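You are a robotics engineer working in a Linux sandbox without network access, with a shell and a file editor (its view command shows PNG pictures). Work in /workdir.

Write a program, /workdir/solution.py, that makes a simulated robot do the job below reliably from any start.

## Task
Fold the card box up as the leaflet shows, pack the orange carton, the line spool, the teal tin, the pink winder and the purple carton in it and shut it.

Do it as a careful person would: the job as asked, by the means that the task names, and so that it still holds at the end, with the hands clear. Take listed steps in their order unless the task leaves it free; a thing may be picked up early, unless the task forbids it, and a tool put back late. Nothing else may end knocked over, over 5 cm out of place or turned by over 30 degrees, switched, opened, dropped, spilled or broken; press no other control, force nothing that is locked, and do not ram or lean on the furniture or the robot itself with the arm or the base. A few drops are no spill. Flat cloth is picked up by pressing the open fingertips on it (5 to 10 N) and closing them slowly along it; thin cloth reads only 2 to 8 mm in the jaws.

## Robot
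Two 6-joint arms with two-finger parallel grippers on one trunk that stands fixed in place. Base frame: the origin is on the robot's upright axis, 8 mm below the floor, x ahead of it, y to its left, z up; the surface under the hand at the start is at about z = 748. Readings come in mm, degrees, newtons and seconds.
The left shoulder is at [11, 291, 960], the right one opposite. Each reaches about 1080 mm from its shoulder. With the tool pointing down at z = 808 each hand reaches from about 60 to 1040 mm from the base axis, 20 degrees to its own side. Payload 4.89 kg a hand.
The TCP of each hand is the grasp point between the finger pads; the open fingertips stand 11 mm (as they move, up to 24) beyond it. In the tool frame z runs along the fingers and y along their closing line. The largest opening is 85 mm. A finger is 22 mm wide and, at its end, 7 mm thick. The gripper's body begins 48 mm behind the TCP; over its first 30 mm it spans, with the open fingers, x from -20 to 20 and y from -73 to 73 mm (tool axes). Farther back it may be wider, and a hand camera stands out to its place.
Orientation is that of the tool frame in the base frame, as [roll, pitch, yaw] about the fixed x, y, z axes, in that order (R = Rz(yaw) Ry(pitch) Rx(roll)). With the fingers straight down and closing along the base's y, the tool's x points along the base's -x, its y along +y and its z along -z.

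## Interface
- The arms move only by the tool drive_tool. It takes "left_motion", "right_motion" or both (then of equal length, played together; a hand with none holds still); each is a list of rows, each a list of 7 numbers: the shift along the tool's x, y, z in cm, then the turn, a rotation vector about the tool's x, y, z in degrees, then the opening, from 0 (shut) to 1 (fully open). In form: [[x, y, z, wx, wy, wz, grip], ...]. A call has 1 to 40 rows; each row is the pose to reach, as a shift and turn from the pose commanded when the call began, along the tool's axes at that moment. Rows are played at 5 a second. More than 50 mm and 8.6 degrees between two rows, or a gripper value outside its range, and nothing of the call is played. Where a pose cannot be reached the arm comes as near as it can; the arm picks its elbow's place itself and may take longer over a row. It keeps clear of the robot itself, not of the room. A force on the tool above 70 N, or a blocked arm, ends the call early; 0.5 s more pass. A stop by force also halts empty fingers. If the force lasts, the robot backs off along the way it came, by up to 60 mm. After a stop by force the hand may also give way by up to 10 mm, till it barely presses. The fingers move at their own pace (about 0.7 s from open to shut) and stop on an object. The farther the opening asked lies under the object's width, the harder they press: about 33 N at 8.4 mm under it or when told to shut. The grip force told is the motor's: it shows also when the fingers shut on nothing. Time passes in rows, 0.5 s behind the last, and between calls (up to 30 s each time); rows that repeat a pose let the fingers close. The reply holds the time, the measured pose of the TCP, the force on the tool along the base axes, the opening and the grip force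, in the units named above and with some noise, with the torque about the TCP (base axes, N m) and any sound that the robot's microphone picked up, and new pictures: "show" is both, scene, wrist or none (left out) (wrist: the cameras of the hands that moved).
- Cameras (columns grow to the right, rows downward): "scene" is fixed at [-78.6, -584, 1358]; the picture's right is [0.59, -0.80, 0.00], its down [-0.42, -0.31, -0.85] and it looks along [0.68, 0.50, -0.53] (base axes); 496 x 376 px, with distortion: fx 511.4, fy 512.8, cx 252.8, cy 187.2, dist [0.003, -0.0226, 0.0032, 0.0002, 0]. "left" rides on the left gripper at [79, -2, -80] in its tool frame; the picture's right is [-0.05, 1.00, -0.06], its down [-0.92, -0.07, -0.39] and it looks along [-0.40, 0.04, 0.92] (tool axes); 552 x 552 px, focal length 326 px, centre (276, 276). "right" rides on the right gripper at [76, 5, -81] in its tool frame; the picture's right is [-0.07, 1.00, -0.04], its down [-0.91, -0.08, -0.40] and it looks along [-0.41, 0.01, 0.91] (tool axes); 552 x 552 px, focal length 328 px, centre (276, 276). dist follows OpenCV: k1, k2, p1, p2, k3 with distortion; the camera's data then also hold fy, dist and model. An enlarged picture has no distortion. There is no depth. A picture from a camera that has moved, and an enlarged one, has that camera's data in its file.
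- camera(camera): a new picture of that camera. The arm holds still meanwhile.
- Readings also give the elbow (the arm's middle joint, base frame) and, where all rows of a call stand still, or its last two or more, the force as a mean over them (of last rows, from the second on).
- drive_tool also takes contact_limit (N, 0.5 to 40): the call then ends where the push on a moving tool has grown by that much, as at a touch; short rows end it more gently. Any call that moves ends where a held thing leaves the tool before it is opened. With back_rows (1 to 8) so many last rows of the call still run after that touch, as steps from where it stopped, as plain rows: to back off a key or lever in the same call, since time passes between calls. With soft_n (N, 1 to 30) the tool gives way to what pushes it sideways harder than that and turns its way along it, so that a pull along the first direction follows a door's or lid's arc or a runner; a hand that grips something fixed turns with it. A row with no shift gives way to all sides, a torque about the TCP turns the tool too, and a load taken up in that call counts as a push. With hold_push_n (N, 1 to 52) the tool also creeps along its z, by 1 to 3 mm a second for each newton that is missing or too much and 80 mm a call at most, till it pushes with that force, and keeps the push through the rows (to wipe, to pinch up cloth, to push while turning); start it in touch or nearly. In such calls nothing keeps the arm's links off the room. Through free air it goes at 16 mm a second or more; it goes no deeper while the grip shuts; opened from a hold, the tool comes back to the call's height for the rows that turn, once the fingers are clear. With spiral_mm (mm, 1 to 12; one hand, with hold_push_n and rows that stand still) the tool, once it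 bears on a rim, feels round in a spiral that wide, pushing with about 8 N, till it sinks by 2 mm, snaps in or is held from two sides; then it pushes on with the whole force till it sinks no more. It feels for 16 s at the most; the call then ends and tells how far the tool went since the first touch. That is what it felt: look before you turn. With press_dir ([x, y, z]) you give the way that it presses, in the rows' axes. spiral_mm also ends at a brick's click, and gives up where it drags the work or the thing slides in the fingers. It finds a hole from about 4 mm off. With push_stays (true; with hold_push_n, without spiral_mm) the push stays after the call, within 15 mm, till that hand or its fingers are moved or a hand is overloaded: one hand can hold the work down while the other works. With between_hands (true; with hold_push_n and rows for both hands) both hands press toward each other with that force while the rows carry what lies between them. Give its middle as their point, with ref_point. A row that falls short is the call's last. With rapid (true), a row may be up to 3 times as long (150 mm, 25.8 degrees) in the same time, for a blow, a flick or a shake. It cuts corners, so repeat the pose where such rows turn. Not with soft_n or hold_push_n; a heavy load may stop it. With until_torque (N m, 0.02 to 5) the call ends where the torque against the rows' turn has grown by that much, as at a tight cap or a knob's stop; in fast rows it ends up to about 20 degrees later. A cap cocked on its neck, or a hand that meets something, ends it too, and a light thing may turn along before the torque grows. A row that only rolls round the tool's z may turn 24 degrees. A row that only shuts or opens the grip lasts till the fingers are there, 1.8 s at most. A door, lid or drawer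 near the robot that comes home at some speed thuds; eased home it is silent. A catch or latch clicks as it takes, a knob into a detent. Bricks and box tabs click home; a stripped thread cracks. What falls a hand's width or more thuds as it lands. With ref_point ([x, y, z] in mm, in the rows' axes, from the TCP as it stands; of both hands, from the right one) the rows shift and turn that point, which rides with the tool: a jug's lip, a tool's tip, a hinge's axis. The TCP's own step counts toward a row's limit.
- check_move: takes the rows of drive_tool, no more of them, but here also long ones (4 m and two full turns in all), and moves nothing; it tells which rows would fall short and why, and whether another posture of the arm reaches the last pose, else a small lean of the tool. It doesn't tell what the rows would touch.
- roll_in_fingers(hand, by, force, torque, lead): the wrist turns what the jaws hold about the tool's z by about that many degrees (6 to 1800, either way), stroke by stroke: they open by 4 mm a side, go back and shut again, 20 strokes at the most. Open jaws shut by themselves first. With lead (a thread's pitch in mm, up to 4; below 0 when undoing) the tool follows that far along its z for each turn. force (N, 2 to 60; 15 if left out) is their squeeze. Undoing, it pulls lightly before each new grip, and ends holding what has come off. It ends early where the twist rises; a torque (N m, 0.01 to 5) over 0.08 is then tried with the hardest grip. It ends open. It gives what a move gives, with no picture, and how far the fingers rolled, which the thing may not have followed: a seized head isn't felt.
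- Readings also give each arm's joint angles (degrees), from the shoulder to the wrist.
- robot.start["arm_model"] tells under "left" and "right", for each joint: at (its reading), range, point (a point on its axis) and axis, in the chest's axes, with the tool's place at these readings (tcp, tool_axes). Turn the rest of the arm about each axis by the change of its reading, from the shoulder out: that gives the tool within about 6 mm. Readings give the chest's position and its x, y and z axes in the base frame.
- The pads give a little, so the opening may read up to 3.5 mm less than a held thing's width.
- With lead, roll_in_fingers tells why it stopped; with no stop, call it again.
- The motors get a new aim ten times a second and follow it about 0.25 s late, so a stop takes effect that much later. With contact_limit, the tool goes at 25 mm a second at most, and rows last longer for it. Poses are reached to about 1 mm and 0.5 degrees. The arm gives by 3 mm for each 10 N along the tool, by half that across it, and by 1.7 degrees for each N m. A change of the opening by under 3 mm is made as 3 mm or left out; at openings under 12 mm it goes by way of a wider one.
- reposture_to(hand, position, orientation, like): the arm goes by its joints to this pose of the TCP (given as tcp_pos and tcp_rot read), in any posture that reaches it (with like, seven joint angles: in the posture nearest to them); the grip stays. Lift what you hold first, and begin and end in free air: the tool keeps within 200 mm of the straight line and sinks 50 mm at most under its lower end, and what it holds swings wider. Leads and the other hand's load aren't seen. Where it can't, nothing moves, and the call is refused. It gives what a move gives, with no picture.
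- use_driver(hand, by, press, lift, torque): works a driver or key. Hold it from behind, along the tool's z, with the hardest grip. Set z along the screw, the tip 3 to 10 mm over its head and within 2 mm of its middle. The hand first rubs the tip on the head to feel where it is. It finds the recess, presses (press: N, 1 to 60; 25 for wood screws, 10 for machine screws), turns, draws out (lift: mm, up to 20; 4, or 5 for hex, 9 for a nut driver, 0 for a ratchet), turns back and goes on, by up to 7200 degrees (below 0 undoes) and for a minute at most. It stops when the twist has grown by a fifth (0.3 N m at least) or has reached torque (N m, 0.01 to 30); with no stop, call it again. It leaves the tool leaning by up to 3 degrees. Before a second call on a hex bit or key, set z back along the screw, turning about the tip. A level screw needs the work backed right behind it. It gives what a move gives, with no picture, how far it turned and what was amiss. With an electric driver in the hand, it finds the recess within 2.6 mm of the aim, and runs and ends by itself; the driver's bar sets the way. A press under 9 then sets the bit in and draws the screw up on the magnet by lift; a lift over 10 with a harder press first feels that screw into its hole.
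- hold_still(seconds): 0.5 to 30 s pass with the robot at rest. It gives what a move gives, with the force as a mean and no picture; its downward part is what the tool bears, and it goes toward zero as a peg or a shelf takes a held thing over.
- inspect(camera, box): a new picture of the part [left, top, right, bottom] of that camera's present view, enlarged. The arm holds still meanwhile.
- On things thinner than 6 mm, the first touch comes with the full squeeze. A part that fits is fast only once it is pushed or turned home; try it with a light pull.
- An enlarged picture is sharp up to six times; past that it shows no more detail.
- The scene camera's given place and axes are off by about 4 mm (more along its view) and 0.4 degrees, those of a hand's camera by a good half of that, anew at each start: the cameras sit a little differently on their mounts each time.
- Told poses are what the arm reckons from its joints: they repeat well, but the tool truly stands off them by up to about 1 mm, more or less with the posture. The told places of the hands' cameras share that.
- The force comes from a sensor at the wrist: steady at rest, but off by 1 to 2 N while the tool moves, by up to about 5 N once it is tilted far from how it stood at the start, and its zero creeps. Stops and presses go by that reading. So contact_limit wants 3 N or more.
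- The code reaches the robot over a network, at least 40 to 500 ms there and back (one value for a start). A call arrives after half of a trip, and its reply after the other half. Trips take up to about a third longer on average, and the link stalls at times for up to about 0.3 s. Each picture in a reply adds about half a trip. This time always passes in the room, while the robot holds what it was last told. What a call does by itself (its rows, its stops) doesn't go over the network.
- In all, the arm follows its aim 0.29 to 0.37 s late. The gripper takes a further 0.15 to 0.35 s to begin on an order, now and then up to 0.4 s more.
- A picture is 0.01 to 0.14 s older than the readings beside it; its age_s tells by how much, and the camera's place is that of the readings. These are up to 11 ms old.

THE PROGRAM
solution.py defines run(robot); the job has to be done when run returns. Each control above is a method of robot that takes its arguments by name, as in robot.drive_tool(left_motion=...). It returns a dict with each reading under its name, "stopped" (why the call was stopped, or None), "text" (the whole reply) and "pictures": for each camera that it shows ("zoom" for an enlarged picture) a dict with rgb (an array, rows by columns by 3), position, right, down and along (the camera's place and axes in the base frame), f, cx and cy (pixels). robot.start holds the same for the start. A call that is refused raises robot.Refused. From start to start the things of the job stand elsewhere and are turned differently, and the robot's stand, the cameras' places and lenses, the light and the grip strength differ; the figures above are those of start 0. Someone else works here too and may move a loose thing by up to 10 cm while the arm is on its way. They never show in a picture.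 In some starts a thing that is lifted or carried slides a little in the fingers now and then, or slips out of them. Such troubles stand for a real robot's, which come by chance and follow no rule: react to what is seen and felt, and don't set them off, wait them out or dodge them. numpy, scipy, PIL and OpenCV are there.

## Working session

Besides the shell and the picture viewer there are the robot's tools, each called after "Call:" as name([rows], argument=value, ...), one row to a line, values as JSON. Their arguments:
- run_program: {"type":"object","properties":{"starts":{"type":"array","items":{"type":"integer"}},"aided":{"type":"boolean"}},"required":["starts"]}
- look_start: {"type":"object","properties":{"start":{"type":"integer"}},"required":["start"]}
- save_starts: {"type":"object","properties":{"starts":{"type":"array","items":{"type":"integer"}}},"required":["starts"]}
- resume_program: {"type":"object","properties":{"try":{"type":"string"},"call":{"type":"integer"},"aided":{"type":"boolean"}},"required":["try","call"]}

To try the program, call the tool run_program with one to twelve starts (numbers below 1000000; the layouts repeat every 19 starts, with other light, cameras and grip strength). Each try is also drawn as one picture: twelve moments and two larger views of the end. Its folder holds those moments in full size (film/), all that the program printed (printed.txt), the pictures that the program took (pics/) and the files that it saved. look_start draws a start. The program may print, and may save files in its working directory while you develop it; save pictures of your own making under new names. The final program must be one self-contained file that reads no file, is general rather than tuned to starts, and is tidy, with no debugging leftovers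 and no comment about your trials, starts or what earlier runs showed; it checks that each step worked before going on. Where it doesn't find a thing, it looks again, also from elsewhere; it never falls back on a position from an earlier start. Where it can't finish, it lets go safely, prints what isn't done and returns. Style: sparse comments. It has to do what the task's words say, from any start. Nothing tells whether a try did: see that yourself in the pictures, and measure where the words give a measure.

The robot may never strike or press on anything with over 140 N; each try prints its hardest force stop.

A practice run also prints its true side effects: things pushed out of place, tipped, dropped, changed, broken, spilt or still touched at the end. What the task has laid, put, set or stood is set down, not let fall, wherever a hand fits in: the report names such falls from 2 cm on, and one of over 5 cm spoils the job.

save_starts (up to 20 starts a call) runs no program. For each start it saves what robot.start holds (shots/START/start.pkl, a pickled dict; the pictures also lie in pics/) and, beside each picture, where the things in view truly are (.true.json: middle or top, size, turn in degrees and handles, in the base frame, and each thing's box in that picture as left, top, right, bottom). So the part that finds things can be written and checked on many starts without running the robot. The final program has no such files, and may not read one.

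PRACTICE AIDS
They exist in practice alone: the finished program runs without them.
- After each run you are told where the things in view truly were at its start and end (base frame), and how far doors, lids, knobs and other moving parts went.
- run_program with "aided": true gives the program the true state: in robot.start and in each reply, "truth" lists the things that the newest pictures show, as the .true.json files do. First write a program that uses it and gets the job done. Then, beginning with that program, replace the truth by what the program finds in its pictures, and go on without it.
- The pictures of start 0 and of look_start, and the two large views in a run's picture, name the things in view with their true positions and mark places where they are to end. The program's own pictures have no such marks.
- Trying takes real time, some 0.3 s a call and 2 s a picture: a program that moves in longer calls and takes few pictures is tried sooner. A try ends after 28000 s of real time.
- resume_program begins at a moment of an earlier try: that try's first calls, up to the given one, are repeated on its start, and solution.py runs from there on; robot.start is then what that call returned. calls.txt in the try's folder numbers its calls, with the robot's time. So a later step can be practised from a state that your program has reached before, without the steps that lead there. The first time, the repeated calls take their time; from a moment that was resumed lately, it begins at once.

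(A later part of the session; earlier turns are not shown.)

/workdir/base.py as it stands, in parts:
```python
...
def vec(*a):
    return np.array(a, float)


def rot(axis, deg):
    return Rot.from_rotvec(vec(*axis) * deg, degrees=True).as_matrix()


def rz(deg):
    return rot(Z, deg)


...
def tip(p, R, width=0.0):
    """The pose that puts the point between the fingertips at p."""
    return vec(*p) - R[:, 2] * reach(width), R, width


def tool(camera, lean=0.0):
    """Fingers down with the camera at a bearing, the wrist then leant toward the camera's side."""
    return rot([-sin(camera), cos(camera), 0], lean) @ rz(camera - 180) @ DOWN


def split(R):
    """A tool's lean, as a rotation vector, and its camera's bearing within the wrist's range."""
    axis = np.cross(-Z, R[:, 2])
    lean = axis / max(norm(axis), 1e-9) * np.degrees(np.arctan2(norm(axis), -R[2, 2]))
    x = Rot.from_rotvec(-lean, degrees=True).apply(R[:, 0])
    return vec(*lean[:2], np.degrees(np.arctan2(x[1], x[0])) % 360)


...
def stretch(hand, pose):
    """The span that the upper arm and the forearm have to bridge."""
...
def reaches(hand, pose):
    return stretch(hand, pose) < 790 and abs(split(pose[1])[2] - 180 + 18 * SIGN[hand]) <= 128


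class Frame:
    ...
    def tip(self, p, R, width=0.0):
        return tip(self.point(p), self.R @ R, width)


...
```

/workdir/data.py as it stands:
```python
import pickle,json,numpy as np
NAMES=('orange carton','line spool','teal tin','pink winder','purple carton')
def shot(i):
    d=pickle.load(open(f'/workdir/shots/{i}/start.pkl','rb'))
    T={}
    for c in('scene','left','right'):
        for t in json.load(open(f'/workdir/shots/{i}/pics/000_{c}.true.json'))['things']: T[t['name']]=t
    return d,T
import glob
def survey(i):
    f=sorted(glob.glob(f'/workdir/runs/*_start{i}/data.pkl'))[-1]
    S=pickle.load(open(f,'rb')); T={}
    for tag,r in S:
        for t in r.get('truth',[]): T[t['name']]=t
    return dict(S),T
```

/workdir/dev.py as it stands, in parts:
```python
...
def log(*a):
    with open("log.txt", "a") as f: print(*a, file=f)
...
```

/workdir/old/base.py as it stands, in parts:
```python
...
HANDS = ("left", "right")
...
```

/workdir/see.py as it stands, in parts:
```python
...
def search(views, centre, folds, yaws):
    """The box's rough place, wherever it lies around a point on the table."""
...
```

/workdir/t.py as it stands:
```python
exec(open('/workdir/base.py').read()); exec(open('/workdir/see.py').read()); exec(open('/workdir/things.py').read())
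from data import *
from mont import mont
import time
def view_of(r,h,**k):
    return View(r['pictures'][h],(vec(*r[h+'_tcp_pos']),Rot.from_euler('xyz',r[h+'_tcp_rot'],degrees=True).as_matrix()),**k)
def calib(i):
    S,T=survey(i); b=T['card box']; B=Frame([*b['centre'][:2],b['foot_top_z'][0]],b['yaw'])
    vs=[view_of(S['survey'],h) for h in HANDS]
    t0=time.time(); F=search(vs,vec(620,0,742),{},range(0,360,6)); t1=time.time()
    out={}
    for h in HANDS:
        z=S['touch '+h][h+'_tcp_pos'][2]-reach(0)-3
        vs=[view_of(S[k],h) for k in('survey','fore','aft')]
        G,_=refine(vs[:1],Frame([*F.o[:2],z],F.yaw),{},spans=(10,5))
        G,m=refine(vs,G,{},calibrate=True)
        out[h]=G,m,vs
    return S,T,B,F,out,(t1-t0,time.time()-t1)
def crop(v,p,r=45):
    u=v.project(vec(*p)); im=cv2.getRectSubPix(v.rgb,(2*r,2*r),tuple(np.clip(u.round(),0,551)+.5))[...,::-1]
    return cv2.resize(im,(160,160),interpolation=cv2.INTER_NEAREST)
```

```bash
cd /workdir && cat dev.py mk cl vw.py; ls runs | tail -20; ls runs/036_start3 runs/036_start3/film
```

```text
# ---- development harness ----
import pickle, sys, base64, zlib, time, traceback
TR = {}; NC = [0]; VIEWS = []; JOB = [None]
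def log(*a):
    with open("log.txt", "a") as f: print(*a, file=f)
def upd(r):
    seen = {}
    for t in r.get("truth", []):
        TR[t["name"]] = t; seen[t["name"]] = t
    return seen
def short(n):
    return "".join(w[0] for w in n.split()[2:]).upper() if n != "card box lid" else "LID"
def L(a, d=0): return ",".join("%.*f" % (d, x) for x in a)
def angles(seen): return " ".join("%s=%d" % (short(n), t["now"]) for n, t in sorted(seen.items()) if "now" in t and abs(t["now"]) >= 1)
class Spy:
    def __init__(self, robot):
        self.r = robot; self.start = robot.start; self.Refused = robot.Refused
    def __getattr__(self, name):
        f = getattr(self.r, name)
        def call(**kw):
            fr = sys._getframe(1); names = []
            while fr and fr.f_code.co_name not in ("attempt", "run", "spied"):
                if fr.f_code.co_name not in ("drive", "move"): names.append(fr.f_code.co_name)
                fr = fr.f_back
            if names and names[0] in SHOW and name == "drive_tool": kw.setdefault("show", SHOW[names[0]])
            try: r = f(**kw)
            finally: NC[0] += 1
            j = JOB[0]; j.last = r; seen = upd(r)
            B = j.box or Frame([0, 0, 742], 0)
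            s = "%d t%.0f %s" % (NC[0], r["time"], "<".join(names[:3]))
            for h in HANDS:
                if h + "_motion" in kw or norm(j.force(h)) > 6:
                    s += " %s[%s] F[%s] w%.1f/%.0f" % (h[0].upper() if h + "_motion" in kw else h[0], L(B.local(j.fingertip(h)), 1), L(j.force(h) @ B.R), j.width(h), r[h + "_finger_force"])
            if names and names[0] == 'prise': s += ' lean ' + L(split(B.R.T @ j.pose('left' if 'left_motion' in kw else 'right')[1])[:2], 1)
            if seen and r.get("pictures"):
                s += " | " + angles(seen)
                if "card box" in seen:
                    b = seen["card box"]; s += " box[%s] %.1f tilt%d" % (L(B.local(b["centre"])), wrap(b["yaw"] - B.yaw), b["tilt"])
            log(s)
            ex = [l for l in r["text"].split("\n") if not l.startswith(("time", "left_", "right_", "chest", "left joints", "right joints", "taken")) and "of its own" not in l]
            if ex: log("   !", " / ".join(ex).replace("; the commanded pose now lies on the row's line, as far along as the tool got", "").replace("the force on the tool changed by as much as was asked", "touch"))
            return r
        return call
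SHOW = {}
_fit = Bench.fit_box
def fit_box(self, view, frame, *a):
    pre = dict(self.folds)
    ok = _fit(self, view, frame, *a)
    b = TR.get("card box")
    VIEWS.append(dict(call=NC[0], last=self.last, mount=view.mount, offset=view.offset.copy(), guess=(frame.o.copy(), frame.yaw), box=(self.box.o.copy(), self.box.yaw), folds=pre, truth=dict(TR), ok=ok))
    log("   fit", ok, "like %.2f/%.2f" % (likeness([view], self.box, self.folds, LID), likeness([view], self.box, self.folds)), "at", L(self.box.o), "%.0f" % self.box.yaw, "back %.0f" % self.folds.get("back", 0), "err " + L([*self.box.local(b["centre"])[:2], wrap(b["yaw"] - self.box.yaw)], 1) if b else "")
    return ok
Bench.fit_box = fit_box
_fa = fold_angle
def fold_angle(view, frame, folds, name):
    a = _fa(view, frame, folds, name); log("   angle", name, a); return a
_ft = find_things
def find_things(views, z):
    f = _ft(views, z); j = JOB[0]; seen = {t["name"]: t for t in j.last.get("truth", [])}
    if len(views) == 1 and "back" in j.folds and z > j.table + 1:
        log("   things", " ".join("%s[%s]" % (n[:4], L(j.box.local(t["centre"])) + (" y%d" % wrap(t["yaw"] - j.box.yaw, 90) if n not in (SPOOL, TIN) else "") + (" TILT%d" % t["tilt"] if t["tilt"] else "") + (" e" + L((f[n].foot - t["centre"]) @ j.box.R[:, :2]) if n in f else " unseen")) for n, t in seen.items() if n in SIZES and abs(j.box.local(t["centre"])[:2]).max() < 100))
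    return f
_attempt = Bench.attempt
def attempt(self, step, *args):
    def spied(*a):
        try: return step(*a)
        except (Missed, self.robot.Refused) as e:
            log("   MISSED", NC[0], step.__name__, a, e); print("missed", NC[0], step.__name__, a, str(e)[:90]); MISSES[0] += 1
            if MISSES[0] > MAXMISS: raise SystemError("too many")
            raise
    return _attempt(self, spied, *args)
Bench.attempt = attempt
MISSES = [0]; MAXMISS = 3; STATE = None; STOP = 99
def run(robot):
    robot = Spy(robot); upd(robot.start)
    job = JOB[0] = Job(robot)
    first = 0
    if STATE:
        first, NC[0], d, tr = pickle.loads(zlib.decompress(base64.b64decode(STATE))); TR.update(tr)
        d["box"] = Frame(*d["box"]); d["things"] = {t[0]: Thing(*t) for t in d["things"]}
        d["spots"] = grid(d["spots"], 520, 520, 5); d["room"] = d["room"].astype(float)
        job.__dict__.update(d)
    try:
        for k, (name, *step) in list(enumerate(job.steps()))[first:STOP]:
            log("== step", k, name, "call", NC[0])
            if k:
                d = {a: b for a, b in job.__dict__.items() if a not in ("robot", "last", "sight")}
                d.update(box=(job.box.o, job.box.yaw), things=[(t.name, t.foot, t.yaw, t.scale) for t in job.things.values()], spots=job.spots[104, 104], room=np.uint8(np.minimum(job.room, 255)))
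                pickle.dump((k, NC[0], d, TR), open("state%d.pkl" % k, "wb"))
            job.attempt(*step)
            if not k: log("   centre", L(job.centre), "blank", L(job.box.point(BLANK_MIDDLE)), "offset", job.offset[LEFT][2], list(job.things))
        print("finished")
    except Exception as e:
        print("ENDED in step", k, repr(e)[:100]); log("ENDED", traceback.format_exc())
    print("t=%.0f" % job.last["time"], angles(TR))
    pickle.dump(VIEWS, open("views.pkl", "wb"))
#!/usr/bin/env python3
"""mk [final] [RUN:STEP] [python statements...]"""
import sys,os,pickle,base64,zlib,py_compile
os.chdir('/workdir')
src="".join(open(f).read() for f in ('base.py','see.py','things.py','job.py'))
if sys.argv[1:]!=['final']:
    src+=open('dev.py').read()
    for a in sys.argv[1:]:
        if a[0].isdigit():
            r,k=a.split(':'); raw=open(f'runs/{r}/state{k}.pkl','rb').read()
            src+="STATE=%r\n"%base64.b64encode(zlib.compress(raw)); print('resume',r,'call',pickle.loads(raw)[1])
        else: src+=a+"\n"
open('solution.py','w').write(src); py_compile.compile('solution.py',doraise=True)
#!/bin/bash
# cl run first last
awk -v a=$2 -v b=$3 '/^[0-9]/{n=$1} n>=a&&n<=b' /workdir/runs/$1/log.txt | sed -E 's/ t[0-9]+ / /; s/<[a-z_<]+//; s/ (LBE|RBE|LS|RS)=(8[3-9]|90)//g; s/ tilt0//; s/ w0.[0-9]\/[0-9]+//g; s/ w-0.[0-9]\/[0-9]+//g' | cut -c1-${4:-170}
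from t import *
import glob,sys
def load(run):
    out=[]
    for d in pickle.load(open(f'/workdir/runs/{run}/views.pkl','rb')):
        h=list(d['last']['pictures'])[0]
        d['view']=view_of(d['last'],h,mount=d['mount'],offset=d['offset']); d['B']=Frame(*d['box']); d['run']=run
        out.append(d)
    return out
def cut(d,p=(0,30,0),r=150,s=1.3):
    v=d['view']; u=v.project(d['B'].point(p)); im=cv2.getRectSubPix(v.rgb,(2*r,2*r),tuple(np.clip(u.round(),0,551)+.5))[...,::-1]
    im=cv2.resize(im,None,fx=s,fy=s,interpolation=cv2.INTER_CUBIC); cv2.putText(im,'%s %d'%(d['run'],d['call']),(3,14),0,.45,(0,255,255),1)
    return im
if __name__=='__main__':
    ims=[]
    for a in sys.argv[1:]:
        run,cs=a.split(':'); D=load(run)
        for c in cs.split(','): ims.append(cut(min(D,key=lambda d:abs(d['call']-int(c))),r=190,s=1))
    mont(ims,'v/a.png',min(3,len(ims)),1)
031_start5
034_start0
034_start1
034_start10
034_start11
034_start2
034_start3
034_start4
034_start5
034_start6
034_start7
034_start8
034_start9
035_start3
035_start5
035_start7
036_start0
036_start3
036_start5
036_start7
runs/036_start3:
calls.txt
film
film.png
log.txt
pics
printed.txt
solution.py
state1.pkl
state10.pkl
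state11.pkl
state12.pkl
state13.pkl
state2.pkl
state3.pkl
state4.pkl
state5.pkl
state6.pkl
state7.pkl
state8.pkl
state9.pkl
views.pkl

runs/036_start3/film:
00_0s.png
01_40s.png
02_64s.png
03_102s.png
04_151s.png
05_218s.png
06_272s.png
07_380s.png
08_526s.png
09_686s.png
10_764s.png
11_863s.png
```

```bash
cd /workdir && ls runs/036_start3/pics | tail -8; cat mont.py t.py | head -80; tail -50 runs/036_start3/log.txt | cut -c1-200
```

```text
357_left.json
357_left.png
358_left.json
358_left.png
360_left.json
360_left.png
361_left.json
361_left.png
import sys, cv2, numpy as np
def mont(files, out, cols=4, scale=1.0):
    ims=[cv2.imread(f) if isinstance(f,str) else f for f in files]
    ims=[cv2.resize(i,None,fx=scale,fy=scale,interpolation=cv2.INTER_AREA if scale<1 else cv2.INTER_CUBIC) for i in ims]
    h=max(i.shape[0] for i in ims); w=max(i.shape[1] for i in ims)
    rows=(len(ims)+cols-1)//cols
    M=np.zeros((rows*h,cols*w,3),np.uint8)
    for k,i in enumerate(ims):
        M[k//cols*h:k//cols*h+i.shape[0],k%cols*w:k%cols*w+i.shape[1]]=i
        if isinstance(files[k],str): cv2.putText(M,'/'.join(files[k].split('/')[-3::2])[-30:],(k%cols*w+3,k//cols*h+14),0,0.45,(0,255,255),1)
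    cv2.imwrite(out,M)
if __name__=='__main__':
    mont(sys.argv[4:],sys.argv[1],int(sys.argv[2]),float(sys.argv[3]))
exec(open('/workdir/base.py').read()); exec(open('/workdir/see.py').read()); exec(open('/workdir/things.py').read())
from data import *
from mont import mont
import time
def view_of(r,h,**k):
    return View(r['pictures'][h],(vec(*r[h+'_tcp_pos']),Rot.from_euler('xyz',r[h+'_tcp_rot'],degrees=True).as_matrix()),**k)
def calib(i):
    S,T=survey(i); b=T['card box']; B=Frame([*b['centre'][:2],b['foot_top_z'][0]],b['yaw'])
    vs=[view_of(S['survey'],h) for h in HANDS]
    t0=time.time(); F=search(vs,vec(620,0,742),{},range(0,360,6)); t1=time.time()
    out={}
    for h in HANDS:
        z=S['touch '+h][h+'_tcp_pos'][2]-reach(0)-3
        vs=[view_of(S[k],h) for k in('survey','fore','aft')]
        G,_=refine(vs[:1],Frame([*F.o[:2],z],F.yaw),{},spans=(10,5))
        G,m=refine(vs,G,{},calibrate=True)
        out[h]=G,m,vs
    return S,T,B,F,out,(t1-t0,time.time()-t1)
def crop(v,p,r=45):
    u=v.project(vec(*p)); im=cv2.getRectSubPix(v.rgb,(2*r,2*r),tuple(np.clip(u.round(),0,551)+.5))[...,::-1]
    return cv2.resize(im,(160,160),interpolation=cv2.INTER_NEAREST)
269 t756 grasp<pack R[172.2,269.1,7.7] F[-0,-0,-0] w44.0/16
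270 t757 carry<grasp<pack R[171.9,269.7,54.8] F[-0,0,-0] w44.0/15
271 t764 carry<pack R[34.0,-10.1,54.9] F[0,-0,0] w44.0/14 | BW=36 FW=89 IW=91 LBE=93 LFE=89 RBE=93 RFE=89 RS=89 WT=87 box[-3,0,1] 0.0 tilt0
   things oran[-34,34,14 y0 unseen] line[-54,-12,12 e56,-2] teal[-8,-11,13 unseen] pink[63,4,12 y0 unseen] purp[33,-11,58 y0 e1,0]
272 t765 set_down<pack R[32.9,-9.2,48.9] F[0,0,0] w44.0/15
273 t769 set_down<pack R[32.9,-8.8,9.8] F[0,-0,1] w44.0/15
   ! stopped in row 14 (right hand): touch
274 t770 set_down<pack R[32.7,-8.8,9.8] F[-0,-0,0] w50.3/0
275 t772 set_down<pack R[33.0,-9.0,63.0] F[0,-0,0] w50.3/0
276 t775 travel<look<look_down R[-39.7,63.2,202.1] F[-0,-0,-0] w85.1/0 | BW=36 LBE=93 LLW=92 LS=90 LF=58 RBE=93 RLW=94 WT=87 box[-3,0,1] 0.0 tilt0
   fit True like 0.44/0.55 at 546,-71,741 -90 back 35 err -2.4,0.4,0.0
   things oran[-33,34,14 y0 e0,0] line[-53,-12,12 e1,0] teal[-7,-11,13 e-0,1] pink[64,3,12 y0 e0,1] purp[33,-10,13 y0 e0,1]
== step 13 shut the lid call 276
277 t778 travel<pinch<turn_box R[-91.8,15.5,72.1] F[-0,-0,0] w30.3/0
278 t781 lower<pinch<turn_box R[-91.5,14.8,27.4] F[-0,0,0] w30.3/0
279 t783 pinch<turn_box<shut R[-91.4,14.8,26.6] F[0,0,0] w3.0/24
280 t787 turn_box<shut R[44.9,-22.0,28.6] F[-0,-0,-1] w3.0/24
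281 t789 let_go<turn_box<shut R[-91.7,15.7,29.3] F[-1,1,-0] w30.0/0
282 t790 let_go<turn_box<shut R[-91.7,15.5,74.2] F[0,-0,-1] w30.0/0
283 t793 travel<look<look_down R[25.4,74.7,202.1] F[-0,1,-0] w84.7/0 | BW=36 LBE=93 LLW=92 LF=58 RBE=93 RLW=94 RS=89 WT=87 box[-1,2,1] 0.0 tilt0
   fit True like 0.62/0.56 at 611,-147,741 -10 back 39 err -0.0,0.8,0.3
   things oran[-30,34,14 y0 e0,1] line[-51,-13,12 e1,1] teal[-6,-12,13 e1,1] pink[65,-2,12 y-1 e0,1] purp[35,-11,13 y0 e1,1]
284 t796 travel<rest<shut R[10.9,-203.4,171.1] F[-0,-0,-0] w0.0/21
285 t799 travel<shut L[0.2,224.6,49.8] F[-1,2,-2] w0.0/23
286 t802 travel<shut R[0.9,-60.9,52.0] F[1,-1,1] w0.0/21
287 t804 shut R[0.3,-59.4,39.6] F[-3,-4,21] w0.0/19 | FW=89 IW=91 LFE=89 LS=90 LF=58 RFE=89 RS=89 WT=87 box[-0,1,1] 0.3 tilt0
288 t808 shut L[-0.6,70.6,128.7] F[-1,3,-2] w0.0/19 r[0.5,-59.5,39.4] F[-2,-4,20] w0.0/20 | FW=89 IW=91 LFE=89 LLW=92 LID=6 LF=58 RFE=89 RLW=94 WT=87 box[-0,1,1] 0.3 tilt0
289 t811 shut L[-0.4,15.6,74.9] F[-1,3,1] w0.0/19 r[0.5,-59.5,39.3] F[-2,-3,20] w0.0/19 | BW=90 FW=89 IW=91 LFE=89 LID=52 LF=58 RFE=89 RLW=94 WT=87 box[-0,1,1] 0.3 tilt0
290 t814 shut L[-0.5,99.0,36.4] F[-1,2,-2] w0.0/23 r[0.6,-59.5,39.3] F[-2,-4,20] w0.0/20 | BW=49 FW=89 IW=91 LFE=89 LID=23 LF=58 RFE=89 RLW=94 WT=87 box[-0,1,1] 0.3 tilt0
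291 t818 shut L[-0.2,61.9,44.4] F[-3,6,4] w0.0/19 r[0.6,-59.5,39.3] F[-1,-4,20] w0.0/19 | BW=90 FW=89 IW=91 LFE=89 LID=37 LF=58 RBE=93 RFE=89 WT=87 box[-0,1,1] 0.3 tilt0
292 t819 shut L[-0.2,58.1,41.1] F[-7,7,17] w0.0/19 r[0.6,-59.6,39.3] F[-1,-4,19] w0.0/20 | BW=91 FW=89 IW=91 LFE=89 LID=57 LF=58 RBE=98 RFE=89 WT=87 box[-0,1,1] 0.3 tilt0
293 t822 shut l[0.3,57.9,41.0] F[-6,5,18] w0.0/19 R[-0.3,-39.2,122.9] F[-0,-0,0] w0.0/21 | BW=91 LBE=98 LLW=92 LID=57 LF=58 RBE=99 RLW=94 RS=89 WT=87 box[1,1,1] 0.3 tilt0
294 t824 shut l[0.4,57.7,40.9] F[-4,5,17] w0.0/19 R[-0.1,-60.0,86.1] F[1,-1,1] w0.0/19 | BW=91 FW=89 IW=91 LBE=98 LID=58 LF=58 RBE=99 RLW=94 WT=87 box[1,1,1] 0.3 tilt0
295 t827 shut l[0.7,57.7,40.6] F[-4,5,17] w0.0/19 R[-0.4,-57.2,66.5] F[-0,-5,2] w0.0/20 | BW=90 FW=89 IW=91 LBE=94 LFE=89 LID=65 LF=93 RBE=94 WT=87 box[1,1,1] 0.3 tilt0
296 t829 shut l[0.7,58.1,40.3] F[-3,6,17] w0.0/19 R[-0.2,-59.2,50.0] F[-0,-5,2] w0.0/19 | BW=90 FW=89 IW=91 LBE=94 LFE=89 LID=75 LF=96 RBE=94 WT=87 box[1,1,1] 0.3 tilt0
297 t831 shut l[0.7,58.7,40.6] F[-2,6,16] w0.0/19 R[-0.2,-58.7,40.3] F[-4,-7,18] w0.0/19 | BW=89 FW=89 IW=91 LFE=89 LID=80 LF=98 RBE=94 RFE=89 WT=87 box[1,1,1] 0.3 tilt0
298 t833 shut L[-0.6,0.2,68.7] F[-1,2,-2] w0.0/23 r[-0.1,-58.3,40.3] F[-5,-5,18] w0.0/19 | BW=85 FW=89 IW=91 LFE=89 LLW=92 LID=84 LF=90 RFE=89 WT=87 box[1,1,1] 0.3 tilt0
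299 t835 shut L[-0.7,0.4,55.4] F[-1,2,-2] w0.0/23 r[-0.0,-58.2,40.3] F[-5,-4,18] w0.0/20 | BW=85 FW=89 IW=91 LFE=89 LLW=92 LID=84 LF=90 RFE=89 WT=87 box[1,1,1] 0.3 tilt0
300 t838 shut R[-0.2,-91.4,57.5] F[-0,-0,-0] w0.0/21 | BW=85 FW=89 IW=91 LBE=89 LLW=92 LID=84 LF=89 RLW=93 WT=87 box[1,1,1] 0.3 tilt0
301 t841 shut L[-0.4,-1.5,44.8] F[-1,2,1] w0.0/19 | BW=86 FW=89 IW=91 LBE=89 LLW=92 LID=94 LF=84 RBE=89 WT=87 box[1,1,1] 0.3 tilt0
302 t843 travel<rest<shut R[11.0,-204.2,168.8] F[0,0,-0] w0.0/21
303 t845 shut L[-0.5,-47.6,70.2] F[-1,2,-2] w0.0/23 | FW=89 IW=91 LFE=89 LLW=92 LID=94 LF=84 RFE=89 RLW=93 WT=87 box[1,1,1] 0.3 tilt0
304 t848 shut L[-0.4,-49.5,43.6] F[-1,2,-1] w0.0/18 | FW=89 IW=91 LFE=89 LLW=92 LID=94 LF=84 RFE=89 RLW=93 WT=87 box[1,1,1] 0.3 tilt0
305 t849 shut L[-0.1,-47.4,70.1] F[-1,2,-2] w0.0/23 | FW=89 IW=91 LFE=89 LLW=92 LID=94 LF=84 RFE=89 RLW=93 WT=87 box[1,1,1] 0.3 tilt0
306 t851 travel<look<shut L[0.2,130.8,130.1] F[-0,1,-1] w85.1/0 | BW=86 LBE=89 LLW=92 LS=90 LID=94 RBE=89 RLW=93 RS=89 WT=87 box[1,1,1] 0.3 tilt0
307 t855 travel<look<shut L[-150.0,-0.4,109.9] F[2,-1,0] w85.1/0 | FW=89 IW=91 LBE=89 LFE=89 LLW=92 LS=90 LID=94 LF=84 WT=87 box[1,1,1] 0.3 tilt0
308 t858 travel<look<look_down L[39.5,63.8,202.8] F[-1,1,-1] w85.1/0 | BW=86 FW=89 LBE=89 LID=94 LF=84 RBE=89 RLW=93 RS=89 WT=87 box[1,1,1] 0.3 tilt0
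   fit True like 0.65/0.76 at 613,-148,741 -10 back 84 err -1.0,1.5,0.3
   things oran[-31,35,14 y0 unseen] line[-51,-12,12 unseen] teal[-6,-11,13 unseen] pink[64,-1,12 y-1 unseen] purp[35,-11,13 y0 unseen]
309 t863 travel<rest<shut L[-90.9,348.6,171.5] F[0,0,-0] w0.0/24
```

```bash
cd /workdir && python3 mont.py v/a.png 3 0.9 runs/036_start3/pics/358_left.png runs/036_start3/pics/360_left.png runs/036_start3/pics/361_left.png $(ls runs/036_start7/pics/*.png | tail -3)
```

```text
(no output)
```

View /workdir/v/a.png

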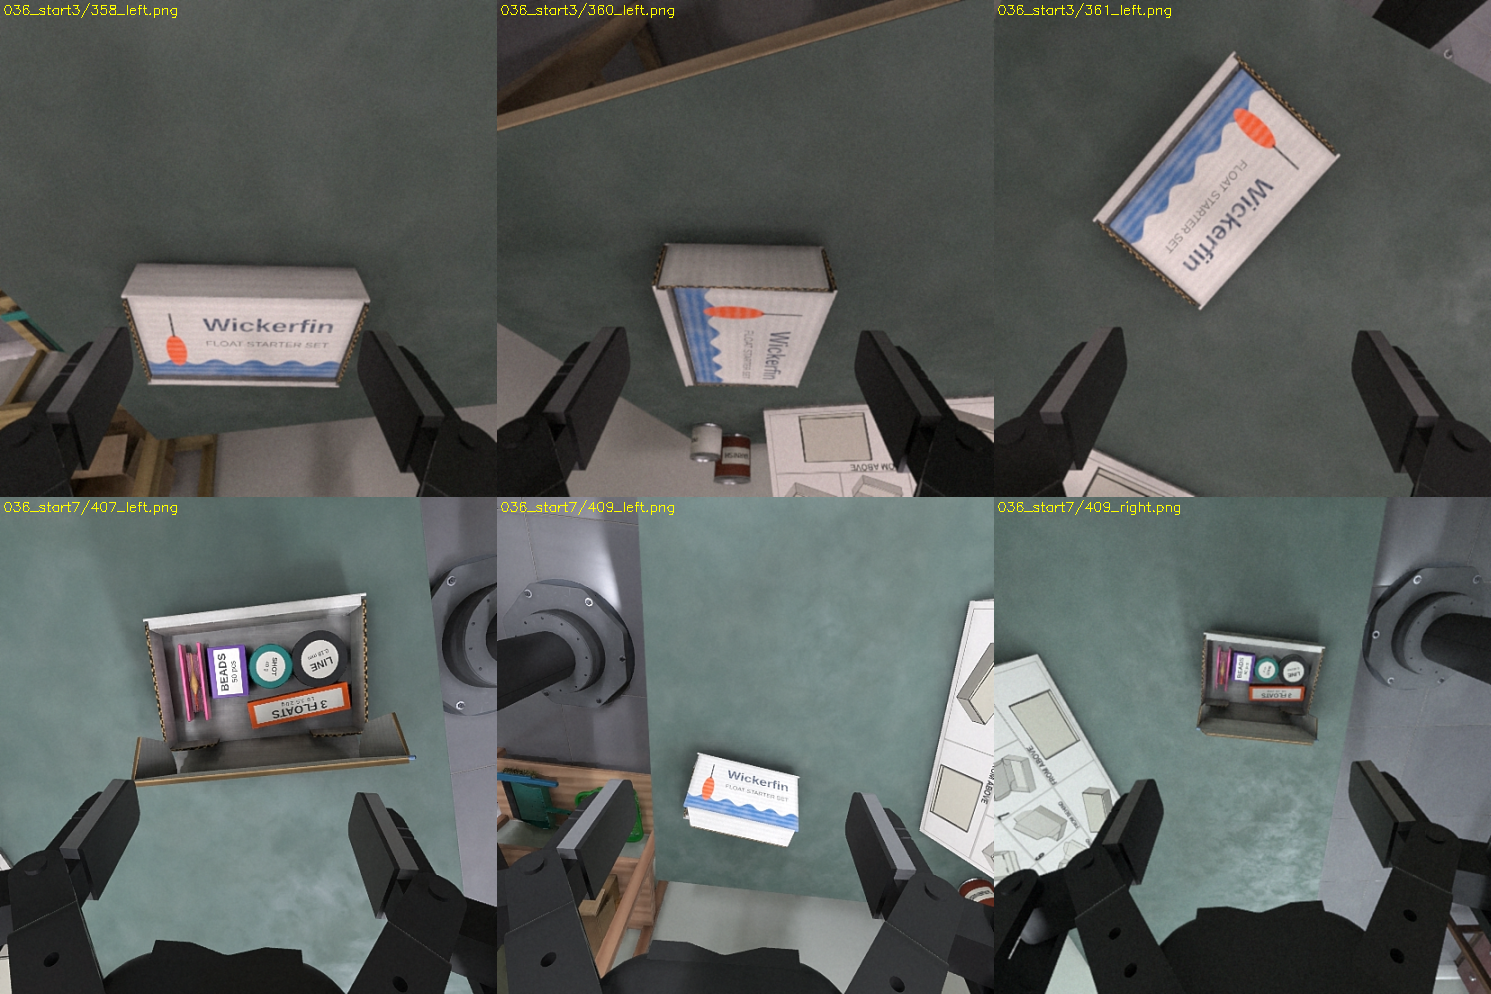

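```bash
cd /workdir && for r in 3 5 7; do echo "--- $r"; awk '/== step 7/{p=1} /== step 8/{p=0} p' runs/036_start$r/log.txt | grep -n -A9 "R\[.*" | tail -0; awk '/== step 7/{p=1} /== step 8/{p=0} p' runs/036_start$r/log.txt | sed -E 's/ t[0-9]+ / /; s/<[a-z_<]+//; s/ w-?0.[0-9]\/[0-9]+//g' | cut -c1-150 | sed -n '8,62p' | grep -v '^   ' | (if [ $r = 3 ]; then cat; else grep -B1 -A1 'prise' | tail -9; fi); done; grep -h -i "click\|sound\|heard" runs/036_start*/log.txt | sort | uniq -c
```

```text
--- 3
151 let_go R[-91.3,14.7,29.2] F[0,0,-0] w30.0/0
152 let_go R[-91.3,15.0,74.2] F[0,-0,-0] w30.0/0
153 travel R[51.9,34.8,203.1] F[0,-0,-0] w85.1/0 | FW=89 IW=91 LBE=94 LS=91 RBE=94 RFE=89 RS=92 WT=87 box[-1,-1,1] 0.0 tilt0
154 travel R[-225.7,-90.0,170.1] F[-0,-0,0]
155 travel L[35.9,151.3,49.2] F[1,2,-1] w30.0/0
156 lower L[34.9,152.0,14.5] F[1,2,-1] w30.0/0
157 hold L[34.8,150.7,5.9] F[-6,9,42] w32.9/8
158 travel l[34.9,150.6,5.9] F[-7,9,42] w32.9/8 R[-91.3,-8.0,52.4] F[0,-1,0] w30.0/0
159 lower l[34.9,150.6,5.9] F[-7,9,42] w32.9/8 R[-91.6,15.2,13.1] F[0,-1,1] w30.0/0
160 pinch l[35.0,150.5,5.9] F[-6,9,42] w32.9/8 R[-91.4,15.6,12.1] F[-0,-1,1] w3.0/24
161 raise_back l[35.0,150.6,5.9] F[-6,9,42] w32.9/8 R[-91.6,73.0,46.2] F[1,-8,2] w3.3/24
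162 raise_back l[35.1,150.5,5.9] F[-6,9,42] w32.9/8 R[-91.4,39.1,41.6] F[-0,5,1] w3.0/24
163 let_go l[35.1,150.5,5.9] F[-6,9,42] w32.9/7 R[-91.1,39.3,41.9] F[-0,-0,-0] w30.0/0
164 let_go l[35.1,150.5,5.9] F[-6,9,42] w32.9/8 R[-91.7,48.5,84.4] F[0,0,-1] w30.0/0
165 travel l[35.2,150.5,5.9] F[-5,8,42] w32.9/8 R[-136.2,158.8,49.6] F[0,-0,0]
166 prise l[35.2,150.5,5.9] F[-5,8,42] w32.9/8 R[-135.3,158.0,6.4] F[0,-0,0] lean 0.1,-0.1
167 prise l[35.2,150.5,5.8] F[-4,8,41] w32.9/7 R[-127.6,158.1,0.2] F[-22,-0,7] lean -0.1,-0.9
168 prise l[36.6,150.7,6.0] F[-1,6,40] w32.6/6 R[-109.8,157.6,27.1] F[-13,1,18] lean -0.3,-2.2
169 prise l[36.6,150.6,6.0] F[-1,7,41] w32.6/7 R[-135.4,157.5,29.7] F[0,0,-0] lean -0.1,0.0
170 overfold l[36.6,150.6,6.0] F[-1,6,41] w32.6/6 R[-75.8,158.0,9.7] F[-1,-0,3]
171 pause l[36.6,150.6,6.0] F[-1,7,41] w32.6/7
172 overfold l[36.6,150.6,5.9] F[-1,7,41] w32.6/6 R[-125.4,158.0,58.2] F[0,0,-0]
173 travel l[36.6,150.6,5.9] F[-1,7,41] w32.6/7 R[-34.7,151.3,49.8] F[-1,-1,-0] w30.0/0
174 lower l[36.6,150.6,5.9] F[-1,7,41] w32.6/6 R[-34.9,152.8,14.3] F[-1,-1,0] w30.0/0
175 hold l[36.7,150.8,5.9] F[0,6,40] w32.6/7 R[-34.5,152.0,6.0] F[-7,2,44] w32.6/8
176 release L[36.2,151.8,51.1] F[1,2,-1] w55.5/0 r[-34.3,151.7,6.0] F[-9,2,45] w32.6/8
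177 travel L[136.0,158.7,50.3] F[0,0,-1] r[-34.4,151.6,6.0] F[-9,2,46] w32.6/8
178 prise L[136.4,157.9,6.3] F[0,-0,-1] r[-34.3,151.5,6.0] F[-9,2,45] w32.6/8 lean -0.1,0.1
179 prise L[128.7,157.0,0.8] F[20,-0,-1] r[-34.4,151.5,6.0] F[-9,1,45] w32.6/9 lean -0.0,1.0
180 prise L[113.7,157.3,26.5] F[12,2,10] r[-34.3,151.5,6.0] F[-9,1,45] w32.6/8 lean -0.0,1.6
181 prise L[136.8,158.1,29.8] F[-0,-0,-1] r[-34.3,151.5,6.0] F[-9,1,45] w32.6/8 lean 0.2,-0.2
182 overfold L[78.3,157.2,9.1] F[2,0,3] r[-34.3,151.5,6.0] F[-8,1,45] w32.6/8
183 pause r[-34.3,151.6,6.0] F[-9,2,44] w32.6/9
184 overfold L[126.7,157.9,57.9] F[1,-0,-1] r[-34.4,151.5,6.2] F[-8,1,45] w32.6/9
185 travel L[29.6,252.2,49.8] F[0,-0,0] r[-34.4,151.5,6.2] F[-8,2,45] w32.6/8
186 prise L[30.2,253.4,6.3] F[1,-0,0] r[-34.4,151.5,6.2] F[-8,2,44] w32.6/8 lean 0.1,0.1
187 prise L[31.7,242.4,0.4] F[3,25,9] r[-34.2,150.9,5.9] F[-7,-1,42] w32.6/7 lean -1.6,-0.2
188 prise L[32.3,225.5,23.9] F[5,21,18] r[-33.9,149.2,5.9] F[-6,-4,42] w32.9/8 lean -2.8,-0.4
189 prise L[30.1,250.4,28.5] F[-0,-0,-0] r[-33.9,149.2,5.8] F[-6,-3,43] w32.6/8 lean 0.0,-0.1
190 overfold L[30.1,201.6,17.3] F[-0,5,4] r[-33.8,149.2,5.8] F[-6,-3,42] w32.6/8
191 pause r[-33.8,149.2,5.8] F[-6,-4,42] w32.6/9
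192 overfold L[30.0,241.8,58.0] F[0,0,-0] r[-33.8,149.2,5.8] F[-6,-3,42] w32.6/8
193 travel L[92.9,52.8,74.8] F[1,-0,-0] w30.0/0 r[-33.8,149.3,5.8] F[-6,-3,43] w32.6/8
194 lower L[90.9,30.1,37.1] F[1,0,-0] w30.0/0 r[-33.8,149.3,5.8] F[-6,-3,43] w32.6/9
195 pinch L[88.1,29.7,36.9] F[-5,0,-1] w3.7/24 r[-33.8,149.3,5.8] F[-6,-3,43] w32.6/9
196 release R[-35.9,152.1,51.5] F[-0,-0,-0] w55.5/0
197 travel R[-225.0,-88.4,170.4] F[0,-0,-0]
198 raise_back L[91.5,14.4,18.3] F[0,2,12] w3.0/24
199 let_go L[91.1,14.9,18.8] F[1,0,-0] w30.0/0
200 let_go L[90.9,10.2,58.9] F[-0,-0,-1] w30.0/0
201 travel L[49.7,17.1,203.2] F[1,1,-1] w85.1/0 | BW=37 IW=91 LF=58 RBE=93 RFE=89 RLW=94 RS=89 WT=87 box[0,-9,1] 0.2 tilt0
202 travel L[119.7,202.4,390.6] F[-0,-0,-1] w85.1/0 R[-119.4,-38.9,390.1] F[-0,-0,-0] w85.1/0 | IW=91 LBE=93 LFE=89 LLW=92 LS=90 LF=58 RLW=94 WT=87 bo
203 travel R[-225.5,-87.2,169.8] F[0,0,1]
--- 5
186 prise L[136.1,157.7,29.7] F[0,1,-0] r[-34.9,151.3,5.9] F[-11,2,41] w34.4/8 lean -0.1,0.1
187 overfold L[77.6,157.3,9.6] F[3,1,2] r[-34.8,151.2,5.9] F[-10,2,42] w34.4/8
--
190 travel L[29.2,252.6,49.5] F[0,2,-0] r[-34.7,151.2,5.9] F[-10,2,41] w34.4/8
191 prise L[30.2,253.2,6.1] F[-0,2,-0] r[-34.7,151.2,5.9] F[-9,2,41] w34.4/9 lean -0.1,0.2
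192 prise L[31.9,241.4,0.6] F[3,25,7] r[-34.5,150.0,6.1] F[-9,-2,39] w34.4/9 lean -2.1,-0.3
193 prise L[33.2,224.8,23.3] F[6,22,16] r[-34.0,148.5,5.8] F[-8,-5,38] w33.5/7 lean -2.7,-0.6
194 prise L[30.1,249.1,29.0] F[0,1,-1] r[-34.0,148.4,5.9] F[-8,-4,39] w34.1/8 lean -0.3,-0.2
195 overfold L[30.3,200.7,18.1] F[-0,7,4] r[-33.9,148.4,5.9] F[-8,-4,39] w34.1/8
--- 7
206 prise L[138.9,157.4,29.7] F[0,-0,0] r[-34.7,151.6,5.9] F[-10,1,41] w31.5/7 lean -0.1,0.4
207 overfold L[80.4,157.6,10.0] F[2,0,3] r[-34.6,151.6,5.9] F[-9,1,40] w31.5/7
--
210 travel L[29.8,253.6,50.1] F[-0,0,1] r[-34.6,151.6,5.9] F[-9,1,40] w31.5/7
211 prise L[30.1,252.3,6.4] F[0,0,0] r[-34.5,151.6,5.9] F[-9,1,40] w31.5/7 lean -0.2,0.1
212 prise L[31.7,241.5,0.2] F[5,22,6] r[-34.2,150.3,6.1] F[-7,-2,39] w31.2/6 lean -2.0,-0.2
213 prise L[30.7,219.3,17.2] F[0,0,1] r[-33.5,148.6,6.0] F[-6,-4,39] w31.9/7 lean -3.4,0.0
214 prise L[30.7,248.9,28.8] F[0,1,-0] r[-33.5,148.6,6.0] F[-6,-4,38] w31.9/7 lean -0.1,0.1
215 overfold L[30.3,199.2,15.9] F[1,-0,1] r[-33.5,149.0,6.0] F[-8,-5,39] w32.3/8
      4    ! heard: click, click
```

```bash
cd /workdir && grep -h "centre" runs/03[46]_start*/log.txt | cut -c1-60; for r in 0 5; do grep -B8 -A3 MISSED runs/036_start$r/log.txt | head -24 | cut -c1-230; done
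```

```text
   centre 570,-128,747 blank 570,-123,747 offset 0.650328478
   centre 614,-69,741 blank 579,-69,741 offset -0.1999452531
   centre 728,-42,730 blank 733,-37,730 offset -0.0999270042
   centre 762,4,737 blank 832,49,737 offset 0.80001824886335
191 t494 travel<hold<raise_back L[35.5,151.9,50.0] F[1,-1,1] w29.9/0
192 t497 lower<hold<raise_back L[34.4,152.1,14.0] F[-0,-1,1] w29.9/0
193 t499 hold<raise_back L[34.6,151.3,6.2] F[-5,5,42] w32.4/8
194 t504 travel<pinch<raise_back l[34.7,151.3,6.2] F[-5,5,42] w32.4/8 R[-91.5,-7.3,51.4] F[-0,-0,0] w29.9/0
195 t506 lower<pinch<raise_back l[34.7,151.3,6.2] F[-5,5,42] w32.4/8 R[-91.5,14.5,12.4] F[-0,-1,0] w29.9/0
196 t509 pinch<raise_back l[34.8,151.2,6.2] F[-5,5,42] w32.4/7 R[-91.1,15.2,12.5] F[1,1,0] w2.8/28
197 t513 raise_back l[34.7,151.3,6.7] F[-0,1,7] w30.4/1 R[-91.3,58.4,46.3] F[-1,0,-0] w0.0/27
   ! stopped in row 15 (right hand): the held thing left the tool; the commanded pose is now the measured one
   MISSED 197 raise_back () stopped in row 15 (right hand): the held thing left the tool; the commanded pose is now the measured one
198 t516 retreat l[34.7,151.3,6.8] F[-0,1,6] w30.4/1 R[-91.3,58.5,47.4] F[-0,0,-0] w8.1/0
199 t518 retreat R[-91.8,59.2,153.0] F[-1,0,-1] w8.1/0
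200 t521 retreat L[35.1,151.5,7.9] F[0,-1,1] w38.0/0
--
202 t527 travel<rest<look_down L[170.0,306.3,168.2] F[-0,-0,0] w0.0/27
203 t530 travel<look<look_down R[42.3,0.9,203.9] F[-0,-1,-1] w85.1/0 | BW=13 FW=89 IW=90 LBE=94 LFE=89 RBE=92 RFE=89 RS=92 WT=88 box[1,-2,2] 0.2 tilt0
   fit False like 0.06/0.17 at 650,-186,747 405 back 0 err 0.6,-2.1,0.2
204 t534 travel<look<overview L[121.4,200.5,390.0] F[0,-0,-0] w85.1/0 R[-118.3,-39.6,390.3] F[0,0,-1] w85.1/0 | FW=89 IW=90 LBE=94 LFE=89 LS=90 WT=88 box[1,-2,2] 0.2 tilt0
205 t537 travel<rest<look_down L[171.4,308.1,170.9] F[-0,-1,1] w0.0/25
206 t540 travel<look<look_down R[47.1,-3.3,202.6] F[-1,-1,-1] w85.1/0 | BW=13 FW=89 IW=90 LBE=94 LFE=89 RBE=92 RFE=89 RS=92 WT=88 box[1,-2,2] 0.2 tilt0
   fit False like 0.06/0.17 at 650,-186,747 405 back 0 err 0.6,-2.1,0.2
207 t544 travel<look<overview L[120.8,200.7,389.1] F[0,-0,-0] w85.1/0 R[-119.7,-40.1,389.8] F[1,0,-1] w85.1/0 | FW=89 IW=90 LBE=94 LFE=89 LS=90 WT=88 box[1,-2,2] 0.2 tilt0
   MISSED 207 raise_back () the box is not to be seen
208 t547 travel<rest<look_down L[170.3,307.0,170.6] F[-1,-1,1] w0.0/27
209 t552 travel<look<look_down R[13.0,-19.3,202.4] F[-0,-1,-0] w85.1/0 | FW=89 IW=90 LBE=94 LFE=89 LS=90 RBE=92 RFE=89 RS=92 WT=88 box[1,-2,2] 0.2 tilt0
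200 t629 pinch<raise_back L[87.5,29.2,35.9] F[-7,2,1] w4.0/17 r[-33.7,148.5,5.9] F[-7,-4,38] w34.1/8
201 t632 release<raise_back R[-36.1,151.5,50.1] F[-1,-1,-1] w54.9/0
202 t636 travel<rest<raise_back R[-224.6,-90.1,169.9] F[-0,-0,-0] w0.0/16
203 t638 raise_back L[91.7,14.7,18.0] F[-0,5,10] w2.8/16
204 t641 let_go<raise_back L[91.6,14.8,18.8] F[0,2,-1] w30.1/0
205 t643 let_go<raise_back L[90.8,10.3,57.7] F[0,2,-1] w30.1/0
206 t644 travel<look<look_down L[90.6,10.9,135.6] F[-0,1,-2] w30.1/0 | BW=38 FW=89 IW=91 RBE=93 RFE=89 RLW=95 RS=89 WT=87 box[2,-11,2] 0.3 tilt0
   ! left hand out of reach, approached as far as the arm can: row 2 (row 2: joint 3 at its end (1 is at the shoulder); short by 11.0 mm and 0.0 degrees)
   MISSED 206 raise_back () a pose is out of reach
207 t648 travel<rest<look_down L[168.9,309.1,170.0] F[-1,2,-1] w0.0/17
208 t652 travel<look<look_down R[14.1,-19.2,202.6] F[-1,0,0] w84.9/0 | FW=89 IW=91 LF=57 RBE=93 RFE=89 RLW=95 RS=89 WT=87 box[2,-11,2] 0.3 tilt0
   fit True like 0.81/0.71 at 770,-109,730 405 back 39 err 1.6,1.2,0.3
--
250 t785 pinch<raise_back L[88.8,30.2,36.7] F[-5,2,1] w3.7/16 r[-34.5,151.5,6.1] F[-9,2,40] w34.4/8
251 t789 release<raise_back R[-36.3,151.8,50.4] F[-0,-0,-0] w55.5/0
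252 t792 travel<rest<raise_back R[-225.6,-77.5,170.1] F[-0,-0,0] w0.0/17
253 t794 raise_back L[91.8,15.2,12.3] F[0,2,-0] w2.8/16
254 t798 let_go<raise_back L[91.8,14.9,13.1] F[0,2,-1] w30.1/0
255 t800 let_go<raise_back L[91.4,10.8,58.5] F[0,2,-1] w30.1/0
256 t801 travel<look<look_down L[91.3,12.0,79.9] F[0,2,-1] w30.1/0 | BW=37 FW=89 IW=91 RBE=93 RFE=89 RLW=99 RS=90 WT=87 box[2,-1,2] 0.3 tilt0
   ! left hand out of reach, approached as far as the arm can: row 1 (row 1: joint 3 at its end (1 is at the shoulder); short by 22.0 mm and 0.0 degrees)
   MISSED 256 raise_back () a pose is out of reach
257 t803 retreat L[91.2,11.7,81.1] F[0,2,-1] w38.1/0
258 t805 retreat L[90.9,14.1,103.2] F[-0,2,-1] w38.1/0
```

View /workdir/runs/036_start5/film.png

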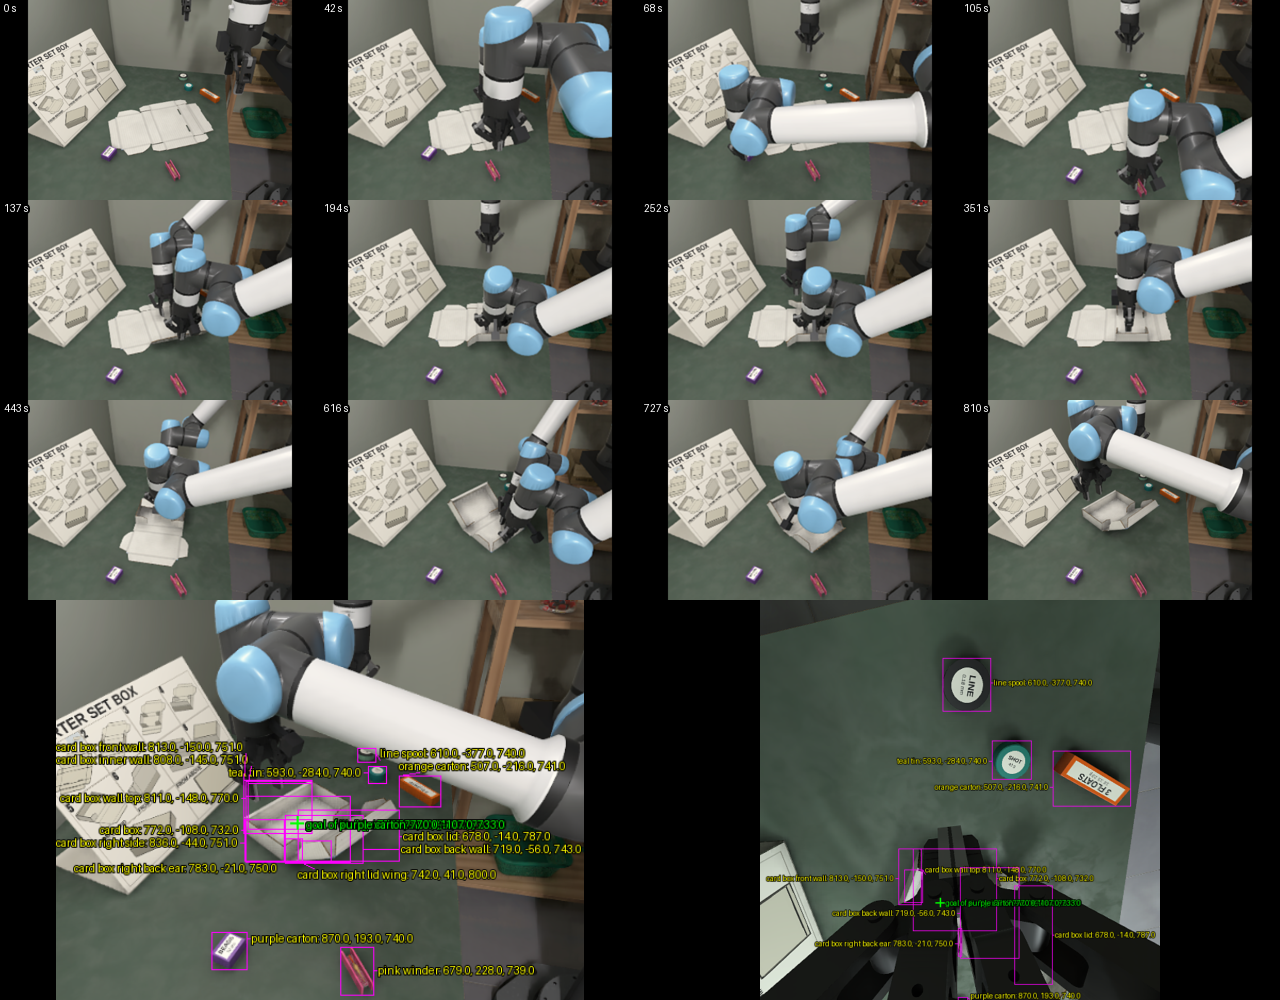

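```bash
cd /workdir && python3 - <<'E'
import glob,re
for f in sorted(glob.glob('runs/03[456]_start*/log.txt')):
    L=open(f).read().split('\n'); P=[l for l in L if re.match(r'\d+ t\d+ prise',l)]
    out=[]
    for k in range(0,len(P)-3,4):
        g=lambda l: re.search(r' [LR]\[[^\]]*\] F\[([^\]]*)\]',l).group(1)
        n=lambda l: sum(float(x)**2 for x in g(l).split(','))**.5
        out.append('%d>%d'%(n(P[k+1]),n(P[k+2])))
    print(f[5:-8],' '.join(out))
E
grep -h -B2 -A2 "angle ('wing', 1)" runs/036_start*/log.txt | sed -E 's/.*\| //' | cut -c1-100
cat > /tmp/s.py <<'E'
import sys; sys.path.insert(0,'/workdir')
from t import *
for yaw in (45,70):
  for c in [(594,-128),(625,-69),(705,-42),(728,4),(560,0),(590,150),(620,200),(600,-200)]:
    B=Frame(vec(*c,742)-rz(yaw)@vec(0,80,0),yaw); s=''
    for h,cam in product(HANDS,(0,180)):
        r=[]
        for back,phi in((36,55),(0,130)):
            hinge=vec(0,59,1.5)+rot(X,back)@vec(0,146.3,0)
            pose=B.tip(hinge+rot(X,phi)@(12*Y),rot(X,phi-90)@tool(cam)); r.append('%d%s'%(stretch(h,pose),'' if reaches(h,pose) else '!'))
        s+=' %s%d:%s'%(h[0],cam,'/'.join(r))
    print(yaw,c,s)
E
python3 /tmp/s.py
```

```text
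034_start0 
034_start1 
034_start10 
034_start11 
034_start2 
034_start3 
034_start4 
034_start5 
034_start6 
034_start7 
034_start8 
034_start9 
035_start3 16>17 19>20 16>14 1>0 19>21 16>12 20>1
035_start5 
035_start7 16>18 20>17 19>12 2>1 20>20 21>13 16>0
036_start0 19>23 19>20 17>15
036_start3 17>20 21>20 18>15 23>22 20>15 26>28
036_start5 19>18 19>17 18>15 21>22 22>16 26>27 5>1 3>2 7>4
036_start7 16>18 20>18 19>10 26>22 23>14 23>1
   fit True like 0.50/0.56 at 689,-134,741 45 back 38 err 0.7,1.4,0.2
   things 
   angle ('wing', 1) 96
   angle ('wing', -1) 95
   angle flap 57
--
   fit True like 0.62/0.62 at 792,-60,737 404 back 39 err 0.6,1.0,0.8
   things 
   angle ('wing', 1) 95
   angle ('wing', -1) 95
   angle flap 0
45 (594, -128)  l0:409/732 l180:409/732 r0:483!/521! r180:483/521
45 (625, -69)  l0:391/714 l180:391/714 r0:550!/574! r180:550/574
45 (705, -42)  l0:441/759 l180:441/759 r0:620!/659! r180:620/659
45 (728, 4)  l0:439/751 l180:439/751 r0:671!/700! r180:671/700
45 (560, 0)  l0:292/618 l180:292/618 r0:577!/550! r180:577/550
45 (590, 150)  l0:248/554 l180:248/554 r0:726!/668! r180:726/668
45 (620, 200)  l0:269/557 l180:269/557 r0:784!/724! r180:784/724
45 (600, -200)  l0:469/790! l180:469/790! r0:430!/504! r180:430/504
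70 (594, -128)  l0:446/727 l180:446/727 r0:372/551 r180:372/551
70 (625, -69)  l0:416/711 l180:416/711 r0:439/605 r180:439/605
70 (705, -42)  l0:453/759 l180:453/759 r0:512/689 r180:512/689
70 (728, 4)  l0:441/754 l180:441/754 r0:562/731 r180:562/731
70 (560, 0)  l0:319/616 l180:319/616 r0:462/583 r180:462/583
70 (590, 150)  l0:235/560 l180:235/560 r0:612/700 r180:612/700
70 (620, 200)  l0:238/567 l180:238/567 r0:670/757 r180:670/757
70 (600, -200)  l0:512/782 l180:512/782 r0:321/532 r180:321/532
```

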